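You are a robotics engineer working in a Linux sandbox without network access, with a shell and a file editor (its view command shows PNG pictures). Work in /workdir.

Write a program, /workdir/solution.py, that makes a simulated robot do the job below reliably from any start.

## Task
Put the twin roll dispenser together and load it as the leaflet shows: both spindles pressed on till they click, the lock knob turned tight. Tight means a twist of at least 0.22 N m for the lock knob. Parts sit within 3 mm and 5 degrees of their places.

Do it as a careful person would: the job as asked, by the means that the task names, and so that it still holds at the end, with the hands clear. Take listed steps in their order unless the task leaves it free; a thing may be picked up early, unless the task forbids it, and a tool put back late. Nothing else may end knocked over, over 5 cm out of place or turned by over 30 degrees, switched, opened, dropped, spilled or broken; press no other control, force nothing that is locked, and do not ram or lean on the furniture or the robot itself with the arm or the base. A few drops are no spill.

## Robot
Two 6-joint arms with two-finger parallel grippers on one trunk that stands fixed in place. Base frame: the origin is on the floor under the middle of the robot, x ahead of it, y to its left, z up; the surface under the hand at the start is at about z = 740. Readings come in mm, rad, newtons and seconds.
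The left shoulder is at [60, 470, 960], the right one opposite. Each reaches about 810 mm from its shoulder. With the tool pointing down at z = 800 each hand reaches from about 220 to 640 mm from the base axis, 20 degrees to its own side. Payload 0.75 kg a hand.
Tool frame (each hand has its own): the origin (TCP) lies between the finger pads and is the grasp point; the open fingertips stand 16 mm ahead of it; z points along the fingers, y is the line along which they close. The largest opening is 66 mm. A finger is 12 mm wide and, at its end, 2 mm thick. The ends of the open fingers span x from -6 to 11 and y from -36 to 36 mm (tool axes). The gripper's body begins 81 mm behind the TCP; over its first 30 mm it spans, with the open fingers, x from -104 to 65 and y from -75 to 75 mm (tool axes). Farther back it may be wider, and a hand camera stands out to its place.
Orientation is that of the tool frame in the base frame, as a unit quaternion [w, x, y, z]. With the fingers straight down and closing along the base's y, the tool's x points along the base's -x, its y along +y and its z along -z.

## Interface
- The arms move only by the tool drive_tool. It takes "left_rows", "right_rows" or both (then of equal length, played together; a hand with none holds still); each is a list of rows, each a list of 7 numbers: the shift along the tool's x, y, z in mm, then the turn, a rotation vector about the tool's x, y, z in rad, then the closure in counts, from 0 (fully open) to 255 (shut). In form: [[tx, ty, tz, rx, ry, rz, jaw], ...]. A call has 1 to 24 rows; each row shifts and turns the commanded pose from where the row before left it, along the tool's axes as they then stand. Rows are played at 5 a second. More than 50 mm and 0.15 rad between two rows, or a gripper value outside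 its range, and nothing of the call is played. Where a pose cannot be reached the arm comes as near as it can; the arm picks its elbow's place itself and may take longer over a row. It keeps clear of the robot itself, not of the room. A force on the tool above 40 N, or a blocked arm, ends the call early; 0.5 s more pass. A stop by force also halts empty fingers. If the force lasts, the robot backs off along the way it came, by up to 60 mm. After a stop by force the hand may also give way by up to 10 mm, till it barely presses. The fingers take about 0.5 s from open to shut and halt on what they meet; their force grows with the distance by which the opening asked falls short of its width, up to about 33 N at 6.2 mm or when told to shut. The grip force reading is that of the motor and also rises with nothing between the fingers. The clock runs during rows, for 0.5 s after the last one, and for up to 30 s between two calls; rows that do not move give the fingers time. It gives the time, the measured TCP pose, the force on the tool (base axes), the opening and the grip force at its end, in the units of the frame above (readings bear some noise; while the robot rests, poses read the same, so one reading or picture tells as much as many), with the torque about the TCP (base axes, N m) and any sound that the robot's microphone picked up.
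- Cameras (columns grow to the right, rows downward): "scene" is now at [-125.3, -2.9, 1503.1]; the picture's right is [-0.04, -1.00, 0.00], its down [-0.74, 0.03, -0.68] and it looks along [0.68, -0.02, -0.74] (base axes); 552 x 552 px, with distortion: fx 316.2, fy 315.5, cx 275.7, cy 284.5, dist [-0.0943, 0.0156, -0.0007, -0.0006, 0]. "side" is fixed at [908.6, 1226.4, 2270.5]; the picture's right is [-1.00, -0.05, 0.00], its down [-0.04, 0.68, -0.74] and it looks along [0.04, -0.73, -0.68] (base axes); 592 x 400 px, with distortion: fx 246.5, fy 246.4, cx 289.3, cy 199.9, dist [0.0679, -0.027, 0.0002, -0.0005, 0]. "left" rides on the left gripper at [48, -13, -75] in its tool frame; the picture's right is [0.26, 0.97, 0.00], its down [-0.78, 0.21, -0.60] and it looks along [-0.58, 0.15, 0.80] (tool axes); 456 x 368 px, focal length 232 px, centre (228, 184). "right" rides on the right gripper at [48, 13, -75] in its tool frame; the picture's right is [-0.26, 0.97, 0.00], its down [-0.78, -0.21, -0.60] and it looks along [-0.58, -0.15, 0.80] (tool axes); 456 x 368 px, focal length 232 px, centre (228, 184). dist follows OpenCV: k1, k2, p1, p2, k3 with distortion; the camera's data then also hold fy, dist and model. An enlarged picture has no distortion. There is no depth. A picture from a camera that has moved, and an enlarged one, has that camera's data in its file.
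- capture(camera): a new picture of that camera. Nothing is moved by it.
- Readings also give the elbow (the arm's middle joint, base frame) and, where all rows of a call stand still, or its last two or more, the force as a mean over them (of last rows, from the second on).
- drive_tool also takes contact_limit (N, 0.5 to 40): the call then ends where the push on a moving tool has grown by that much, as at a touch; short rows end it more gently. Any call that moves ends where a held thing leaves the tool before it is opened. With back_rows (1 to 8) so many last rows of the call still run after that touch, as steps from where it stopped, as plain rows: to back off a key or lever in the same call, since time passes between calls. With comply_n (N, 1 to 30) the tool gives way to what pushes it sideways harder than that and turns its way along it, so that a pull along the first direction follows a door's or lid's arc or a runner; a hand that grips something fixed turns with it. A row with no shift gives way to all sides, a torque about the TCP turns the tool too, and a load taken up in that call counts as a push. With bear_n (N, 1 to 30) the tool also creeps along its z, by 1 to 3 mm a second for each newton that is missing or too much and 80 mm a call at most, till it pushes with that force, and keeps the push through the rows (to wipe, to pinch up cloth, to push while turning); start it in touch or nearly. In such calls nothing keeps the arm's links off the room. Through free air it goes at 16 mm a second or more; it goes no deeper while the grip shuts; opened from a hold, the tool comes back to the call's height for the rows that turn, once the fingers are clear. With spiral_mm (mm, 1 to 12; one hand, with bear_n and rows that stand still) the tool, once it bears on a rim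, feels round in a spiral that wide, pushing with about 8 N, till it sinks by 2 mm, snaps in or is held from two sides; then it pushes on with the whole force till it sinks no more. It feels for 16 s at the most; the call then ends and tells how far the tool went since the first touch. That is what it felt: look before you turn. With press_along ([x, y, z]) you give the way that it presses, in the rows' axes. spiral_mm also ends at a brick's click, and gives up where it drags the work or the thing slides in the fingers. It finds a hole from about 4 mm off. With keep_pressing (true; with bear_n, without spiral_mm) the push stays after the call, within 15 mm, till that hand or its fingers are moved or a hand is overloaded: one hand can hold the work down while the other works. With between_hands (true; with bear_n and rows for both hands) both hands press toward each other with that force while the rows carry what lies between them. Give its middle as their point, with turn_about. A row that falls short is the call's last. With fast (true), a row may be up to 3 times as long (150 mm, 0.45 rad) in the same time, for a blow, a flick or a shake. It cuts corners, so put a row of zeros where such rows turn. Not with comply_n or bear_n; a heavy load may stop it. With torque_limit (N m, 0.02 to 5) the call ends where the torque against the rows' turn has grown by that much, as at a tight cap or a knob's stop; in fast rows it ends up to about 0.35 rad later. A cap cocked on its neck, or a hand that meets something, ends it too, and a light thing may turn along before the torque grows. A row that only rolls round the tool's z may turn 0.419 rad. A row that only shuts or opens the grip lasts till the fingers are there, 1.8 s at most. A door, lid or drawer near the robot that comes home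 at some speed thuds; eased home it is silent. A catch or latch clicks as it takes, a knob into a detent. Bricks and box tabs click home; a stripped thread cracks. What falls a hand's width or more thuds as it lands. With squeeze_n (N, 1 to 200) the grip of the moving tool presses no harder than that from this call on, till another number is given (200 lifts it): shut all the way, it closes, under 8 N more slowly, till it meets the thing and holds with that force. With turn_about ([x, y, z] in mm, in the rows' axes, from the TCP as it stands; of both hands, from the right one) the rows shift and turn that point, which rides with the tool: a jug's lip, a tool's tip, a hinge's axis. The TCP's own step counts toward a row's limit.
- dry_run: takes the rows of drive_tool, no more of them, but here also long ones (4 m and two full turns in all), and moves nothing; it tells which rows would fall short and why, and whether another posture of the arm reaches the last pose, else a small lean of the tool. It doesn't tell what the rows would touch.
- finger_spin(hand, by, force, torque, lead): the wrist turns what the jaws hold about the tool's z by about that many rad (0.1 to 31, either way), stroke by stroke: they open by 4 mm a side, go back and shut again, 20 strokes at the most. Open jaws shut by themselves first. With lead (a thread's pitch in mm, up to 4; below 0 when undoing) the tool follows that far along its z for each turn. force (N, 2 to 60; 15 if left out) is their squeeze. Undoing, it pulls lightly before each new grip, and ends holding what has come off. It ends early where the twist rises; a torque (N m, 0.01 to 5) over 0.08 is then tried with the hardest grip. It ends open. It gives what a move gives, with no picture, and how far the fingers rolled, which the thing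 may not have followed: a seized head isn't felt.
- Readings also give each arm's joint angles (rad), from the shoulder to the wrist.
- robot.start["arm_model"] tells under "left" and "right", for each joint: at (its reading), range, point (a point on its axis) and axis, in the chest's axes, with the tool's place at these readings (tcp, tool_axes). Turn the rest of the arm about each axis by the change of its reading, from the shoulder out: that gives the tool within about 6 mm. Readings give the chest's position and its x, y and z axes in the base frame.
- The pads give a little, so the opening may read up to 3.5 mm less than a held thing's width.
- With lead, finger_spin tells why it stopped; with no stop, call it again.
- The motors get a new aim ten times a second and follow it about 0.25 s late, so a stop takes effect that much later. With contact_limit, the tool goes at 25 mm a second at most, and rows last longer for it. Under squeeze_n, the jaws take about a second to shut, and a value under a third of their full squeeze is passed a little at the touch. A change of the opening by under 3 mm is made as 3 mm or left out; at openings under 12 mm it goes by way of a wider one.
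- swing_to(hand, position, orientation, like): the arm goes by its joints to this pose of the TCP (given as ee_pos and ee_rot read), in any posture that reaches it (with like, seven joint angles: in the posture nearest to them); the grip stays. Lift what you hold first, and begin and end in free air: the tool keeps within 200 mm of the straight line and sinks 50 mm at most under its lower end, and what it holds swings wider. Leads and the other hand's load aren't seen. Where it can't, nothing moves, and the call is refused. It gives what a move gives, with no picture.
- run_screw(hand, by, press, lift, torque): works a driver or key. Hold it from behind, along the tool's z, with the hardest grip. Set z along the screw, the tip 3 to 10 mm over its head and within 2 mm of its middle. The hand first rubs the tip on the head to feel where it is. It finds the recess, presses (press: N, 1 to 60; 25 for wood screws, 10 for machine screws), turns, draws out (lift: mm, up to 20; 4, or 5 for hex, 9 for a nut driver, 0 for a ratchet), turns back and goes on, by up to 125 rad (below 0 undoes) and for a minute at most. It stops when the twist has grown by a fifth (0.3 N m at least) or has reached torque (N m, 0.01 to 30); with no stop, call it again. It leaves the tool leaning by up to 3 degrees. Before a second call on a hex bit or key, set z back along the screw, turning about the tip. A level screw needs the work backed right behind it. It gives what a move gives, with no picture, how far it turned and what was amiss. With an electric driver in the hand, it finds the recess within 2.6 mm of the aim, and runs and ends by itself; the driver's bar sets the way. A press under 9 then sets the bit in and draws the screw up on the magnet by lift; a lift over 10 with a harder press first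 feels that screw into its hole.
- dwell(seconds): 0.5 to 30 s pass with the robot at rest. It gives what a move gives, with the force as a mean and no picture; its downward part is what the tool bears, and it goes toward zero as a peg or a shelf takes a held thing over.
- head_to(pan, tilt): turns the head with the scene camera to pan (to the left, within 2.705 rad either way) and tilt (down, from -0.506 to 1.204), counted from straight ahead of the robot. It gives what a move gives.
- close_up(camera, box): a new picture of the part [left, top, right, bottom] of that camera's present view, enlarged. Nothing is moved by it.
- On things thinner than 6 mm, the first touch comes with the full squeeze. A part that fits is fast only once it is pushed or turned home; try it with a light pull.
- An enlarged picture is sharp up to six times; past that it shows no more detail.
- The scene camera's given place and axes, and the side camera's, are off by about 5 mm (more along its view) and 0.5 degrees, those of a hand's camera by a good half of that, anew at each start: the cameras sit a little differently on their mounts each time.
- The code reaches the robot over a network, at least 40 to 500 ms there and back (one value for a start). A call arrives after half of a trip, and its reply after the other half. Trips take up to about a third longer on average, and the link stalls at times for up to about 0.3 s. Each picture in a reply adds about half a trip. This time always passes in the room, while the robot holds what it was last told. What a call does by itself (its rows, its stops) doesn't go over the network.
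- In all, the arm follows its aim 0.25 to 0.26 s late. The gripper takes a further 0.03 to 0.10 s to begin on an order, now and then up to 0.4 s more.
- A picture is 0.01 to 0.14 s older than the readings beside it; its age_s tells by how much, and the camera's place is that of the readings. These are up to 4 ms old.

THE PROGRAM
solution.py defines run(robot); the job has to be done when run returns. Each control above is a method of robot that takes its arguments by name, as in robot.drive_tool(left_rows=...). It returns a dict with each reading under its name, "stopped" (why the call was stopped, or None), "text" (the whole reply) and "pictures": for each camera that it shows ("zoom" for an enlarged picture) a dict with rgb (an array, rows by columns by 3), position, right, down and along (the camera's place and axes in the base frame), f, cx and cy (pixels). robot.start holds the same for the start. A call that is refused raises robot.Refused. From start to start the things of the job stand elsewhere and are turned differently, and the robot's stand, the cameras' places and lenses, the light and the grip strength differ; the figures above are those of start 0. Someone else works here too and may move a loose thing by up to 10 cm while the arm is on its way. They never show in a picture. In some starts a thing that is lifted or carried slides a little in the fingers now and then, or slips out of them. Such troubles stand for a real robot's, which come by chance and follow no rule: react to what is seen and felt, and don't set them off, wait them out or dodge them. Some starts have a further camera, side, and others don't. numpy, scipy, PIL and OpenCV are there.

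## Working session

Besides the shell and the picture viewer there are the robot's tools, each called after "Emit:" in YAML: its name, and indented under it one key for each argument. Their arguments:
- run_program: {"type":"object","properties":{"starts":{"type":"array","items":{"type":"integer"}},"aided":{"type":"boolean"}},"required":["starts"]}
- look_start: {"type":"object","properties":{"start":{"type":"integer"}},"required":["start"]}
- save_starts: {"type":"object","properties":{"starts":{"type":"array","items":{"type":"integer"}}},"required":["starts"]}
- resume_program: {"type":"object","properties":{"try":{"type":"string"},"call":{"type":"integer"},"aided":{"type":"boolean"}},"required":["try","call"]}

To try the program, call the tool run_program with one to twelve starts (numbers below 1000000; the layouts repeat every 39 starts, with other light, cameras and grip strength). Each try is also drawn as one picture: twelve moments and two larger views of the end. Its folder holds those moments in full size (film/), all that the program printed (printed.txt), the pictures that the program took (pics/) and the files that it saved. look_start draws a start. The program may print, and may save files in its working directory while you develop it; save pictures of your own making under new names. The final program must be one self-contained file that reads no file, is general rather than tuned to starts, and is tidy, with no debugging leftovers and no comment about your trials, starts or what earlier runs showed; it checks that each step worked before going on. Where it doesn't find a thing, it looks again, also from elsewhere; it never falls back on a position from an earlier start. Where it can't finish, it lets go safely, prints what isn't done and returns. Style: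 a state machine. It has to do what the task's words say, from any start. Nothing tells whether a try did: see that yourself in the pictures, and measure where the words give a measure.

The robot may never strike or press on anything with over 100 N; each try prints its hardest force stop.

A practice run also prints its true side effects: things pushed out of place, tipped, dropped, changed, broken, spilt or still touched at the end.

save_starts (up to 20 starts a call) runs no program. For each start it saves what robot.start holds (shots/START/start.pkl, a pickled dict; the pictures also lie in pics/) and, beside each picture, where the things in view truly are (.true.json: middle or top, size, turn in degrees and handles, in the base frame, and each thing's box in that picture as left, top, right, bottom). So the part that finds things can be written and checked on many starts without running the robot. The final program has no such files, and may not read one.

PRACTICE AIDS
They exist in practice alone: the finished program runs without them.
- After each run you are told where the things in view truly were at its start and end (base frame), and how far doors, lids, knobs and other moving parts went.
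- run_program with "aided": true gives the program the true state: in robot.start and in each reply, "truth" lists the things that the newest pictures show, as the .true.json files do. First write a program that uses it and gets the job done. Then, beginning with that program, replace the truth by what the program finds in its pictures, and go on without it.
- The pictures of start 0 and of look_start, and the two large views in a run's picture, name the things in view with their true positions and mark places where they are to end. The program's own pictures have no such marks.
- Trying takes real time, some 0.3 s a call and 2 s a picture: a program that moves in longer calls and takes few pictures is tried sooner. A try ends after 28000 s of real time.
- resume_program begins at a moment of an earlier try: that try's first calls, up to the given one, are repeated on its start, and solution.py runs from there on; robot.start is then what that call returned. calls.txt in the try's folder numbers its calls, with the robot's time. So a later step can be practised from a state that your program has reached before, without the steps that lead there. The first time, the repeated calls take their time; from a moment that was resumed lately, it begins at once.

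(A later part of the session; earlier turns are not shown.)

```bash
cd /workdir && ls && wc -l src/* && python3 brief.py 59 | cut -c1-260 | head -120
```

```text
an1.py
an10.py
an11.py
an12.py
an13.py
an14.py
an15.py
an16.py
an17.py
an18.py
an19.py
an2.py
an20.py
an21.py
an22.py
an23.py
an24.py
an25.py
an26.py
an27.py
an28.py
an29.py
an3.py
an30.py
an31.py
an32.py
an33.py
an34.py
an35.py
an36.py
an37.py
an38.py
an4.py
an5.py
an6.py
an7.py
an8.py
an9.py
brief.py
build.py
dev.py
e.py
e2.py
ed.py
evalhand.py
exp_base.py
hook.py
lay.py
pics
plotplan.py
resume.txt
rs
runs
sh.py
shots
simplan.py
snap.py
solution.py
sp.sh
src
start0
t1.py
tmp
tools.py
trace.txt
trb.py
viz.py
   161 src/10_base.py
   153 src/20_view.py
    68 src/25_calib.py
   241 src/30_hand.py
   182 src/40_shapes.py
   266 src/45_vision.py
   234 src/50_bench.py
   475 src/60_plan.py
   561 src/70_job.py
  2341 total
== 059_start125

58  ring L [570. 495.] 3.0 0->0:
85  roll L [630. 390.] 3.0 0->0:
111  plate R [390. 75.] 20.4 25->25:
136  spindle R 1.3 45->44:...
171  spindle L 1.3 56->35:..
211  ring L 0.3 0->0 rise 6:..
255  ring R 0.5 20->20 rise 7:..
303  roll L 1.0 0->0 rise 26:..
346  plate L [345. -75.] 2.8 19->19:
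371  roll L 1.0 0->0 rise 26:..
414  shutter R 1.0 0->0:.......... <<TROUBLE the shutter does not find its slot>>.......... <<TROUBLE the shutter does not stand in its slot>>................. <<TROUBLE the shutter does not stand in its slot>>.......... <<TROUBLE the shutter does not stand in
== 059_start129

58  roll L [525. 435.] 3.0 0->0:
82  ring L [555. 600.] 3.0 10->10:
110  plate R [390. 60.] 18.3 25->25:
135  spindle L 1.4 37->54:....
171  spindle R 1.5 35->55:....
210  ring L 0.3 0->0 rise 6:..
253  ring L 0.5 0->0 rise 6:..
297  roll L 1.0 0->0 rise 26:....
346  plate L [390. -45.] 4.9 19->19:
376  roll L 1.1 0->0 rise 26:..
418  shutter R 1.1 9->9:........ <<TROUBLE the shutter does not stand in its slot>>............ <<TROUBLE the shutter does not stand in its slot>>....... <<TROUBLE the shutter does not stand in its slot>>....... <<TROUBLE the shutter does not stand in its slot
== 059_start134

58  ring L [405. 645.] 3.0 0->0:
86  knob L [480. 465.] 6.8 40->40:
115  plate R [360. 45.] 3.1 19->19:
142  spindle L 1.9 15->75:..
177  spindle L [359.97 289. ] 4.8 5->5: ! 186 stopped in row 7 (left hand): the held thing left t <<TROUBLE the left hand was stopped: stopped in row 7 (left hand): the h>>
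195  spindle L [359.97 289. ] 4.8 5->5:
219  spindle L 1.6 44->45:..
257  ring L 0.3 0->0 rise 6:..
305  ring L 0.8 30->30 rise 1:..
349  roll L 1.0 0->0 rise 26:..
390  roll L 1.3 0->0 rise 26:..
431  shutter R 1.3 0->0:........... <<TROUBLE the shutter does not stand in its slot>> <<TROUBLE there is no way to fit the shutter>> <<TROUBLE there is no way to fit the shutter>> <<TROUBLE there is no way to fit the shutter>> <<TROUBLE there is no way to fit
== 059_start137

58  spindle L [480. 472.] 4.1 5->5:
84  plate R [420. 120.] 15.6 40->40:
114  spindle L 1.5 28->64:..
152  spindle L [424. 510.03] 6.9 15->15:
179  spindle L 1.1 45->45: ! 189 stopped in row 13 (left hand): the held thing left  <<TROUBLE the left hand was stopped: stopped in row 13 (left hand): the >>
198  spindle L 1.1 45->45:..
234  ring L 0.3 0->0 rise 6:..
281  ring L 0.5 20->20 rise 7:....
334  roll L 1.0 0->0 rise 26:..
379  plate R [ 465. -120.] 2.1 40->40: ! 390 stopped in row 11 (right hand): the force on the to <<TROUBLE the right hand was stopped: stopped in row 11 (right hand): th>> ! 392 stopped in row 6 (right hand): the force on the too <<TROUBLE the right hand was s
434  roll R 1.0 0->0 rise 26:..
482  shutter R 0.1 10->10:.......... <<TROUBLE the shutter does not stand in its slot>>........... <<TROUBLE the shutter does not stand in its slot>>........ <<TROUBLE the shutter does not stand in its slot>>....... <<TROUBLE the shutter does not stand in its 
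== 059_start138

58  spindle L [424. 585.03] 4.1 5->5:
82  plate L [345. 195.] 19.2 40->40:
111  spindle L 0.9 45->45:..
143  spindle R [ 431. -270.03] 8.2 37->37:
171  spindle R 1.4 45->45:...
207  ring L 0.3 0->0 rise 7:..
251  ring L 0.3 0->0 rise 6:..
297  roll L 1.0 0->0 rise 26:..
335  plate L [345. -30.] 0.7 10->10:
360  roll L 1.1 0->0 rise 26:... <<TROUBLE the roll does not sit in its place>>
410  plate R [ 405. -135.] 1.7 5->5: search <<TROUBLE the roll does not show>> search <<TROUBLE the roll does not show>> search <<TROUBLE the roll does not show>> search <<TROUBLE the roll does not show>> search <<TROUBLE the roll does not show>> search <<TROU
== 059_start142

58  roll L [330. 525.] 3.0 0->0:
81  ring L [555. 555.] 3.0 10->10:
109  spindle L [495. 487.] 4.2 5->5:
134  plate R [330. 15.] 4.9 5->5:
158  spindle L 1.2 35->54:..
196  spindle L [315. 352.] 4.8 5->5:
223  spindle L [315. 352.] 4.8 5->5:
247  spindle L 4.3 28->65:...
295  ring L 0.3 0->0 rise 7:..
344  ring R 0.7 30->30 rise 1:..
393  roll L 1.0 0->0 rise 26:...
443  roll L 1.7 0->0 rise 26:.. <<TROUBLE the roll does not sit in its place>>
505  plate R [ 330. -120.] 0.4 5->5: search <<TROUBLE the roll does not show>> search <<TROUBLE the roll does not show>> search <<TROUBLE the roll does not show>> search <<TROUBLE the roll does not show>> search <<TROUBLE the roll does not show>> search <<TROU
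1110  roll R 1.0 0->0 rise 26: <<TROUBLE the roll is no longer where it was>> search <<TROUBLE the roll does not show>> search <<TROUBLE the roll does not show>> search <<TROUBLE the roll does not show>> search <<TROUBLE the roll does not show>> search <<TROUB
== 059_start143

58  ring L [555. 615.] 3.0 0->0:
81  plate L [390. 315.] 16.2 25->25:
105  spindle L 1.0 35->54:..
144  spindle L [435. 637.] 4.9 28->28:
171  spindle L 1.7 37->54:....
209  ring L 0.5 20->20 rise 7:..
251  ring L 0.3 0->0 rise 6:..
294  roll L 1.0 0->0 rise 26:..
332  plate L [375. -15.] 3.1 10->10:
355  roll L 1.0 0->0 rise 26:..
398  shutter R 1.0 0->0:......... <<TROUBLE the shutter does not stand in its slot>>...... <<TROUBLE the shutter does not stand in its slot>>......... <<TROUBLE the shutter does not stand in its slot>>...... <<TROUBLE the shutter does not stand in its slot>> <
== 059_start144

58  roll L [585. 570.] 3.0 0->0:
84  plate L [420. 165.] 15.0 40->40:
111  spindle L 2.1 15->85:..
145  spindle L [420. 503.] 4.2 5->5:
170  spindle L 1.1 45->45:..
204  ring L 0.3 0->0 rise 6:..
244  ring L 0.6 30->30 rise 1:..
299  roll L 1.0 0->0 rise 26:..
339  plate L [345. -30.] 0.8 10->10:
363  roll L 1.0 0->0 rise 26:..
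412  shutter R 1.0 0->0:.......... <<TROUBLE the shutter does not find its slot>> <<TROUBLE there is no way to fit the shutter>> <<TROUBLE there is no way to fit the shutter>> <<TROUBLE there is no way to fit the shutter>> <<TROUBLE there is no way to fit the 
== 059_start145
 search
87  plate R [390. 30.] 16.4 19->19:
117  spindle L 2.7 46->45:..
157  spindle L [284.97 604. ] 4.6 5->5:
184  spindle L 1.4 44->45:..
219  ring L 0.5 20->20 rise 7:..
261  ring L 0.6 19->19 rise 10:..
305  roll L 1.0 0->0 rise 26:..
351  plate L [345. 0.] 2.6 5->5:
376  roll L [405. 510.] 5.1 15->15:
```

```bash
cd /workdir && cat src/70_job*
```

```text
# ------------------------------------------------------------------ the job

# Postures for the calibration, for the right arm: x, y, z, then pitch, tilt and roll in degrees.
TOUR = ((340, -470, 960, 0, 0, 0), (330, -250, 1000, -15, 0, 0), (380, -80, 950, 0, 0, -69),
        (420, -130, 960, 22, 0, 75), (520, -300, 950, 15, 0, 143), (520, -440, 960, 0, 0, -143),
        (450, -540, 1000, -10, 0, 75), (400, -350, 950, 0, 22, 29), (420, -220, 950, 0, -22, -29),
        (470, -30, 960, 35, 0, 0))
# Postures from which a hand camera looks behind things.
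OUTLOOKS = ((440, -620, 1050, 0, 0, -140), (520, -540, 1050, 30, 0, -140), (480, -380, 1050, 15, 0, -140),
            (580, -260, 1050, 30, 0, -140), (600, -540, 1050, 15, 0, 140))

# The twist reading at which the knob counts as tight: what is asked for, plus the wrist's own friction.
TIGHT = 0.22 + 0.1
LEAD = 1.25 / (2 * np.pi)
# How far above its seat the cover is when its top meets the post.
ON_POST_TIP = 25.0


def tour_posture(x, y, z, pitch, tilt, roll):
    facing = turn(Z, np.arctan2(*(np.array([x, y]) - shoulder("right")[:2])[::-1]))
    return joints_for("right", shift(x, y, z) @ facing @ turn(X, tilt * DEG) @ pointing(0, pitch * DEG, roll * DEG))


def around(points, margin):
    """Corners of a box around some points."""
    return np.array(list(itertools.product(*zip(points.min(0) - margin, points.max(0) + margin))))


def holds(hand, thing):
    """Whether the shut fingers stand as far apart as the thing is wide."""
    return max(HANDLING[thing.shape].width - 7, 1) < hand.width < HANDLING[thing.shape].width + 7


class Job:
    """The state machine. Each state is a method that does its work and returns the next state.

    calibrate -> survey -> check -> choose -> approach -> grip -> transport -> align -> insert
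    (-> press or tighten) -> release -> survey, until all seats are filled. search looks for a
    part that the survey does not show. A Trouble leads to recover, and too many to give_up.
    """

    MOST_SETBACKS = 30
    MOST_PLANS = 60
    MOST_STROKES = 13

    def __init__(self, robot):
        self.rig, self.bench, self.seats = Rig(robot), Bench(), leaflet()
        self.wood_tones, self.move, self.plans, self.setbacks = {}, None, 0, 0
        self.searched, self.strokes, self.snug = False, 0, False

    def run(self, state):
        while state:
            try:
                state = state()
            except (Trouble, ValueError, LookupError, cv2.error) as trouble:
                state = self.after(trouble)

    def after(self, trouble):
        print(f"Setback: {trouble}.")
        self.setbacks += 1
        if self.move:
            self.move.thing.mishaps += 1
        return self.recover if self.setbacks < self.MOST_SETBACKS else self.give_up

    # -------- helpers

    @property
    def plate(self):
        return self.bench.one(PLATE)

    @property
    def empty(self):
        return [seat for seat in self.seats if not seat.part]

    def load_of(self, hand):
        return next((thing for thing in self.bench.things if thing.carrier is hand), None)

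    def travel(self, hand, pose):
        """Take a hand over everything to a pose; with a load it stays as low over that pose as is free."""
        load = self.load_of(hand)
        points = hand_points(hand.width)
        near, wide = (self.bench.relief(margin) for margin in (3, 21))
        if load:
            points = np.vstack([points, carry(inverse(hand.pose), skin(self.bench.with_riders(load), 16))])
            pose = shift(z=wide.depth(pose[None], points)[0] + 40) @ pose
        hand.follow(route(hand, hand.pose, pose, points, near, wide)[0])

    def park(self, hand):
        """Take a hand out of the scene camera's way; with a load it stays over the bench."""
        if self.load_of(hand):
            self.travel(hand, self.rig.calibration.tool(hand.side, hand.q * (0, 1, 1, 1, 1, 1)))
        elif abs(hand.q - PARKED).max() > 0.1:
            self.travel(hand, self.rig.calibration.tool(hand.side, PARKED))
            hand.swing(PARKED)

    def prepare(self, view):
        """Make a fresh view ready for finding things in it."""
        view.arms = [body for hand in self.rig.hands.values() for body in hand.bodies(view.camera)]
        return sort_colours(view, self.wood_tones)

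    def look(self, camera, points=None):
        view = self.rig.view(camera, points)
        return [self.prepare(view)] if view else []

    def goal(self, height=0.0):
        """The pose of the moved thing at some height over its goal."""
        return shift(z=height) @ (self.plate.pose if self.move.seat else UPRIGHT) @ self.move.goal

    def tool_at(self, height):
        return self.goal(height) @ inverse(self.move.thing.local)

    def height(self):
        return self.move.thing.middle[2] - carry(self.goal(), self.move.thing.shape.middle[None])[0, 2]

    def poise(self, height, tolerance=0.9):
        """Hold the thing just above its goal, as exactly as the arm can."""
        self.move.hand.settle(self.tool_at(height), tolerance, self.move.thing.local[:3, 3])

    def sink(self, floor, force=9.0, step=9.0, most=20):
        """Lower the held thing to a height over its goal, or till a force holds it up; gives the height.

        Where it stalls, the arm pushes harder, by most newtons at the most.
        """
        hand, push = self.move.hand, 0
        while (height := self.height()) > floor + 2 and push <= most:
            hand.go(self.tool_at(max(height - step, floor)), 4, push)
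            self.confirm_hold()
            if self.height() > height - 1:
                if hand.force > force:
                    break
                push, step = push + 5, min(step, 5)
        return self.height()

    def feel_way_on(self, mouth, **gently):
        """Lower the held thing past a height at which it may catch; if it does, try a little to each side."""
        move, goal = self.move, self.move.goal
        for radius, angle in [(0, 0), *itertools.product((1.7, 3.2), np.arange(0, 720, 144) * DEG)]:
            move.goal = shift(radius * np.cos(angle), radius * np.sin(angle)) @ goal
            if radius:
                self.poise(mouth + 5)
            if self.sink(mouth - 7, **gently) < mouth - 4:
                return
        raise Trouble(f"the {move.thing.shape.name} does not find its way on")

    def let_go(self):
        hand = self.move.hand
        hand.load = 0.0
        hand.go(hand.pose, push=0)
        hand.open(HANDLING[self.move.thing.shape].opening)

    def set_down(self, hand, thing):
        """Carry a held thing to a free spot, if there is a way, and lower it there until it rests."""
        with contextlib.suppress(Trouble):
            if move := Strategy(self.rig, self.bench, self.seats).putting_aside(thing):
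                hand.follow(Planner(self.rig, self.bench, thing).carrying(move, hand.pose)[0])
        self.move = Move(0, hand, thing, inverse(thing.local), shift(z=TABLE - thing.points[:, 2].min()) @ thing.pose, 0)
        with contextlib.suppress(Trouble):
            self.sink(-2)
        self.release()

    def confirm_hold(self):
        if not holds(self.move.hand, self.move.thing):
            raise Trouble(f"the {self.move.thing.shape.name} is not in the hand")

    def inspect(self, plate_too=True):
        """Look how the held thing lies in the fingers, and where the plate is."""
        hand, thing = self.move.hand, self.move.thing
        points = around(np.vstack([thing.points, self.plate.points]), 12)
        views = self.look(hand.side, points) + self.look("scene", points)
        if plate_too:
            self.inspect_plate(views)
        before, fits = thing.local, []
        for slide, swing in itertools.product((0, 10), (0, -12, 12, -24, 24)):
            thing.pose = shift(z=-slide) @ hand.pose @ turn(Y, swing * DEG) @ before
            score = judge(thing, views, self.bench.hiding(thing), IN_HAND, frame=hand.pose) or 0
            fits.append((score - 0.18 * bool(swing) - 0.1 * bool(slide), coverage(views[0], thing), thing.local))
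            if score > 0.65:
                break
        most = max(entry[1] for entry in fits) + 1
        score, _, thing.local = max(fits, key=lambda entry: entry[0] + 1.5 * entry[1] / most)
        if score < 0.3:
            thing.local = before
            thing.mishaps += 1
            raise Trouble(f"the {thing.shape.name} does not show in the hand")

    def inspect_plate(self, views):
        """Refit the plate. Under the cover its edges mislead, so there only a clear shift counts."""
        plate, before = self.plate, self.plate.pose
        score = self.bench.track(plate, views)
        if score is not None and score < SURE:
            raise Trouble("the back plate is no longer where it was")
        if self.move.thing.shape is COVER and length(plate.points - carry(before, PLATE.points)).max() < 4:
            plate.pose = before

    def side_views(self, thing, bearings):
        """Look at a thing's long sides with the moving hand's camera, toward about some bearings; the handiest first."""
        hand = self.move.hand
        hand.jaw = 0
        bearings, skews, gaps = np.reshape(np.meshgrid(bearings, (-0.45, 0, 0.45), (40, 100, 160)), (3, -1))
        tools = shift(*thing.pose[:3, 3]) @ turn(Z, bearings + skews) @ shift(-thing.shape.high[1] - gaps, 0, 240) @ pointing(0)
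        costs = strain(self.rig.calibration.joints(hand.side, tools)) + abs(skews) + 80 / gaps
        costs[self.bench.relief(21).depth(tools, hand_points(hand.OPENING)) > -30] = np.inf
        for i in np.argsort(costs)[:min(np.isfinite(costs).sum(), 4)]:
            self.travel(hand, tools[i])
            yield self.look(hand.side, around(thing.points, 20))

    # -------- states

    def calibrate(self):
        """Fit the errors of the cameras and the arms to the grain of the bench."""
        rig, calibration = self.rig, self.rig.calibration
        for hand in rig.hands.values():
            hand.swing(PARKED)
        tiles = [rig.picture("scene", around(np.array([[x, y, TABLE]]), (125, 125, 0)))
                 for x in (370, 660) for y in range(-560, 561, 280)]
        given = picture_pose(tiles[0])
        grain = BenchMap([View("scene", tile, given) for tile in tiles])
        for side, hand in rig.hands.items():
            for x, y, *rest in TOUR if not calibration.knows(side) else ():
                hand.swing(tour_posture(x, y - 25 * (self.setbacks % 3), *rest))
                picture = rig.picture(side)
                view = View(side, picture, picture_pose(picture))
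                if matches := grain.locate(view):
                    calibration.add(view, picture_pose(picture), hand.q, matches, given)
            hand.swing(PARKED)
        if not all(map(calibration.knows, SIDES)):
            raise Trouble("a hand camera does not recognise the bench")
        calibration.solve(given)
        return self.survey

    def survey(self):
        """With the arms out of the way, find where everything stands."""
        bench = self.bench
        for hand in self.rig.hands.values():
            self.park(hand)
        tiles = [self.rig.view("scene", around(np.array([[560, y, TABLE]]), (350, 190, 0)))
                 for y in (-185, 185, -555, 555)]
        view = self.prepare(BenchMap(tiles).view)
        if not bench.top.any():
            bench.outline_top(view)
        bench.update(view)
        return self.check if self.plate else self.search

    def check(self):
        """See that the part that was put on last sits in its place; if not, it is loose again.

        The spindles and the knob are known to be fast by their click and by the twist.
        """
        seat = self.move and self.move.seat
        if not seat or not seat.part or seat.shape in (SPINDLE, KNOB):
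            return self.choose
        part = seat.part
        views = self.look("scene", around(np.vstack([part.points, self.plate.points]), 12))
        if seat.shape is not COVER:
            self.bench.track(self.plate, views)
        if seat.shape is SHUTTER:
            views += next(self.side_views(part, heading(self.plate.pose) + np.pi / 2), [])
        seen = self.bench.find_over(part, views, seat.mouth + 12)
        self.park(self.move.hand)
        if seen and length(seen.middle - part.middle) < 5 and lean(seen.pose) < 6 * DEG:
            return self.choose
        seat.part = None
        self.bench.things.remove(part)
        self.bench.dropped.add(part.shape)
        if seen:
            self.bench.things.append(seen)
        raise Trouble(f"the {seat.shape.name} does not sit in its place")

    def search(self):
        """Look for missing parts from above, with the hand cameras."""
        bench = self.bench
        self.searched = True
        for hand in [hand for hand in self.rig.hands.values() if not self.load_of(hand)]:
            for x, y, *attitude in OUTLOOKS:
                if bench.missing():
                    self.travel(hand, self.rig.calibration.tool(hand.side, tour_posture(x, y, *attitude)))
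                    bench.search(self.look(hand.side)[0])
            self.park(hand)
        for shape in (PLATE, self.empty[0].shape):
            if not bench.loose(shape):
                raise Trouble(f"the {shape.name} does not show")
        return self.choose

    def choose(self):
        """Plan the next move: a part to its seat or to a stopover, or the plate into better reach."""
        if not self.empty:
            print("The dispenser is put together and loaded.")
            return None
        if self.strokes:
            return self.revisit
        self.plans += 1
        if self.plans > self.MOST_PLANS:
            return self.give_up
        shape = self.empty[0].shape
        if not self.bench.loose(shape) or (self.bench.missing() and not self.searched):
            return self.search
        self.move = Strategy(self.rig, self.bench, self.empty).next_move()
        if not self.move:
            raise Trouble(f"there is no way to fit the {shape.name}")
        if self.move.thing.carrier:
            return self.transport
        return self.approach if self.move.thing.oriented else self.orient

    def orient(self):
        """Look at the cover's long sides from close by, until it is clear which of them has the window."""
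        cover = self.move.thing
        for views in self.side_views(cover, heading(cover.pose) + np.array([90, 270]) * DEG):
            if self.bench.reorient(cover, views) > 0.05:
                break
        cover.oriented = True
        return self.choose

    def approach(self):
        """Bring the open hand over the thing and see that it is still there."""
        move, hand, thing = self.move, self.move.hand, self.move.thing
        self.park(next(other for other in self.rig.hands.values() if other is not hand))
        hand.jaw = hand.counts(HANDLING[thing.shape].opening)
        self.travel(hand, shift(z=PICK_HOVER) @ thing.pose @ move.grip)
        before, points = thing.middle, around(thing.points, 15)
        score = self.bench.track(thing, self.look(hand.side, points) + self.look("scene", points))
        if score is not None and score < SURE or length(thing.middle - before) > 10:
            raise Trouble(f"the {thing.shape.name} is no longer where it was")
        return self.grip

    def grip(self):
        """Lower the fingers around the thing, step by step in case they meet something, and shut them."""
        move, hand, thing = self.move, self.move.hand, self.move.thing
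        way, pick = HANDLING[thing.shape], thing.pose @ move.grip
        hand.settle(shift(z=PICK_HOVER - 10) @ pick, 2.0)
        for height in (20, 4):
            hand.go(shift(z=height) @ pick, 8)
            if hand.pose[2, 3] > pick[2, 3] + height + 6:
                raise Trouble(f"the fingers met something over the {thing.shape.name}")
        hand.settle(pick, 1.2)
        hand.open(0, squeeze_n=way.squeeze)
        self.confirm_hold()
        thing.put_on(hand)
        thing.local = shift(y=inverse(move.grip)[1, 3] - thing.local[1, 3]) @ thing.local
        hand.load = self.bench.mass(thing)
        return self.transport

    def transport(self):
        """Carry the thing over everything until it is right above its goal."""
        move, hand = self.move, self.move.hand
        move.grip = inverse(move.thing.local)
        path, _ = Planner(self.rig, self.bench, move.thing).carrying(move, hand.pose)
        if move.seat:
            path = path[:(length(path[:, :2, 3] - path[-1, :2, 3]) < 0.3).argmax() + 1]
        hand.follow(path)
        self.confirm_hold()
        return self.align if move.seat else self.lower

    def align(self):
        """Set the thing just over its seat by what the cameras show."""
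        move, hand, thing = self.move, self.move.hand, self.move.thing
        for _ in range(4):
            planned = self.tool_at(0)
            self.inspect()
            if length(carry(planned, FINGER.points) - carry(self.tool_at(0), FINGER.points)).max() > 12:
                return self.choose
            miss = length(thing.points - carry(self.goal(move.hover), thing.shape.points)).max()
            if self.height() > move.hover + 10:
                hand.go(self.tool_at(self.height()))
            self.poise(move.hover)
            if miss < 3:
                break
        return {SHUTTER: self.slot_in, COVER: self.close, KNOB: self.thread}.get(thing.shape, self.enter)

    def enter(self):
        """Start the thing onto its peg or spindle."""
        self.feel_way_on(self.move.seat.mouth)
        return self.press if self.move.thing.shape is SPINDLE else self.lower

    def lower(self):
        """Lower the thing to where it is let go."""
        self.sink(self.move.rise + 6 if self.move.seat and self.move.rise else -2)
        return self.release

    def close(self):
        """Lower the cover over the rolls, with its front wall well clear of the shutter, and onto the post."""
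        move, hand = self.move, self.move.hand
        for height in range(130, 35, -13):
            aim = self.goal(height) @ shift(y=-5) @ inverse(move.thing.local)
            hand.go(aim, 5)
            if length(hand.pose[:3, 3] - aim[:3, 3]) > 7:
                raise Trouble("the cover met something on its way down")
        self.poise(ON_POST_TIP + 6)
        self.feel_way_on(ON_POST_TIP, step=4.5, most=5)
        return self.drop_in

    def drop_in(self):
        """Lower the cover into the plate's rim; where it lands on the rim, lift it and try it turned a little."""
        move, hand, goal = self.move, self.move.hand, self.move.goal
        for twist in (0, 0.4, -0.4, 0, 0.8, -0.8, 1.3, -1.3, 2, -2):
            move.goal = goal @ turn(Z, twist * DEG)
            self.poise(14)
            if self.sink(-2, step=3.5, most=5) < 1.5:
                return self.release
            hand.go(self.tool_at(16), 4, push=0)
            self.inspect(plate_too=False)
        raise Trouble("the cover does not drop into the plate's rim")

    def slot_in(self):
        """Dip the shutter's corner under the fingers into the slot, slide it to the slot's end and set it upright."""
        move, hand, mouth = self.move, self.move.hand, self.move.seat.mouth
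        end = np.sign(inverse(move.thing.local)[0, 3])
        corner = shift(end * SHUTTER.high[0])

        def lead(inset, across, height, tilt):
            pose = self.goal(height) @ corner @ shift(-end * inset, across) @ turn(Y, end * tilt * DEG) @ inverse(corner)
            hand.go(pose @ inverse(move.thing.local), 2, push=0)
            return (inverse(self.goal() @ corner) @ move.thing.pose @ corner)[:3, 3]

        inset, across, tries = 7 + 7 * (move.thing.mishaps % 2), 0, [0, 1.5, -1.5, 2.5, -2.5, 3.5, -3.5]
        height = lead(inset, across, mouth + 3, 8)[2]
        while height > mouth - 5.5:
            before, (_, found, height) = height, lead(inset, across, height - 4.5, 8)
            if height > before - 1:
                if not tries:
                    raise Trouble("the shutter does not find its slot")
                across = tries.pop(0)
        along, across, _ = lead(-5, found, mouth - 6, 7)
        lead(-end * along - 1, across, mouth - 6, -1)
        goal, move.goal = move.goal, move.goal @ shift(along, across)
        self.sink(-2)
        move.goal = goal
        return self.confirm_slot

    def confirm_slot(self):
        """See that the shutter's lower edge is all the way down in the slot before it is let go."""
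        felt = self.height()
        self.inspect()
        corners = carry(inverse(self.goal()) @ self.move.thing.pose, np.outer((-1, 1), SHUTTER.high * (1, 0, 0)))
        if felt > 5 or (abs(corners) > (7, 3.5, 7)).any():
            raise Trouble("the shutter does not stand in its slot")
        return self.release

    def press(self):
        """Push a spindle down until it clicks."""
        hand = self.move.hand
        for push in range(14, 85, 7):
            reply = hand.go(self.tool_at(max(0, self.height() - 4)), 4, push)
            if "snap" in reply["text"] or reply["stopped"]:
                break
        hand.go(self.tool_at(0), push=0)
        if "snap" not in reply["text"]:
            raise Trouble("the spindle did not click")
        return self.release

    def thread(self):
        """Set the knob on the post with the wrist turned back, and see that a first stroke draws it on."""
        move, hand, knob = self.move, self.move.hand, self.move.thing
        hand.roll(-hand.ROLL_RANGE - hand.rolled, 0.41)
        move.goal = move.goal @ turn(Z, heading(knob.pose) - heading(self.goal()))
        aim = np.zeros(2)
        for _ in range(4):
            hand.settle(shift(*aim) @ self.tool_at(move.seat.mouth + 3), 0.6, knob.local[:3, 3])
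            touch = self.sink(0, 5, 3)
            miss = (knob.pose - self.goal())[:2, 3]
            aim -= 0.5 * miss
            if length(miss) < 1:
                break
        stroke = np.arange(0, 2 * hand.ROLL_RANGE, 0.14)
        hand.follow(self.goal(touch - 1 - LEAD * stroke) @ turn(Z, -stroke) @ inverse(knob.local), push=4)
        if 0.5 < touch - self.height() < 3.5:
            self.strokes = 1
            self.inspect()
            if length((knob.pose - self.goal())[:2, 3]) < 1.8:
                return self.regrip
        self.strokes = 0
        hand.roll(-hand.ROLL_RANGE - 0.2 - hand.rolled, 0.41)
        hand.go(shift(z=12) @ hand.pose, 3, push=0)
        raise Trouble("the lock knob does not catch the thread")

    def screw(self):
        """Turn the knob by one stroke, pushing so that the dispenser does not turn along."""
        hand = self.move.hand
        hand.bear_down(8)
        self.snug = bool(hand.roll(hand.ROLL_RANGE - hand.rolled, 0.24, torque_limit=0.15)["stopped"])
        return self.regrip

    def tighten(self):
        """Turn the snug knob on in small steps until the twist shows that it is tight."""
        hand, twists, held = self.move.hand, [0], 0
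        hand.bear_down(12)
        while len(twists) < 16 and held < TIGHT + 0.08 and self.height() > -4:
            hand.roll(0.08, 0.1)
            twists.append(hand.twist)
            held = max(held, np.mean(twists[-2:]))
        self.snug = held > TIGHT / 2
        return self.release if held > TIGHT else self.regrip

    def regrip(self):
        """Let the knob go, turn the wrist back and take the knob again where the camera shows it."""
        hand, knob = self.move.hand, self.move.thing
        self.let_go()
        knob.put_on(self.plate)
        self.strokes += 1
        if self.strokes > self.MOST_STROKES:
            return self.give_up
        hand.roll(-KNOB.period * int((hand.ROLL_RANGE + 0.1 + hand.rolled) / KNOB.period), 0.41)
        seen = Thing(KNOB, shift(*knob.pose[:3, 3]) @ turn(Z, heading(knob.pose)))
        views = self.look(hand.side, around(knob.points, 10))
        if (judge(seen, views, [], ON_POST) or 0) > SURE:
            knob.pose = seen.pose
        yaw = heading(hand.pose) + wrap(6 * (heading(knob.pose) - heading(hand.pose))) / 6
        hand.settle(shift(*knob.pose[:3, 3] + (0, 0, 24)) @ turn(Z, yaw) @ turn(X, np.pi), 1.0)
        hand.open(0)
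        knob.put_on(hand)
        if not holds(hand, knob):
            self.strokes = 0
            raise Trouble("the lock knob is not on the post")
        return self.tighten if self.snug else self.screw

    def revisit(self):
        """Come back to the knob that is on the post but not yet tight."""
        self.travel(self.move.hand, self.goal(35) @ self.move.grip)
        return self.regrip

    def release(self):
        """Open the fingers and note where the thing now is."""
        move, thing = self.move, self.move.thing
        self.let_go()
        thing.put_on(self.plate if move.seat else None)
        thing.pose = self.goal()
        if move.seat:
            move.seat.part = thing
        return self.survey

    def recover(self):
        """Let go of what is not properly held or must not be lifted, and take stock."""
        if self.move:
            hand, thing, seat = self.move.hand, self.move.thing, self.move.seat
            if thing.carrier is hand and self.strokes:
                thing.put_on(self.plate)
            elif thing.carrier is hand and not holds(hand, thing):
                if seat and seat.shape not in (SPINDLE, KNOB) and length((thing.pose - self.goal())[:2, 3]) < 12:
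                    return self.release
                self.bench.drop(thing)
            if not self.load_of(hand):
                self.let_go()
        return self.survey if self.rig.calibration.values.any() else self.calibrate

    def give_up(self):
        """Put down what is held, take the hands away and tell what is left."""
        print("Not done:", ", ".join(seat.shape.name for seat in self.empty) + ".")
        with contextlib.suppress(Trouble):
            self.recover()
        for hand in self.rig.hands.values():
            with contextlib.suppress(Trouble):
                if load := self.load_of(hand):
                    self.set_down(hand, load)
                self.park(hand)
        return None


def run(robot):
    job = Job(robot)
    job.run(job.calibrate)
```

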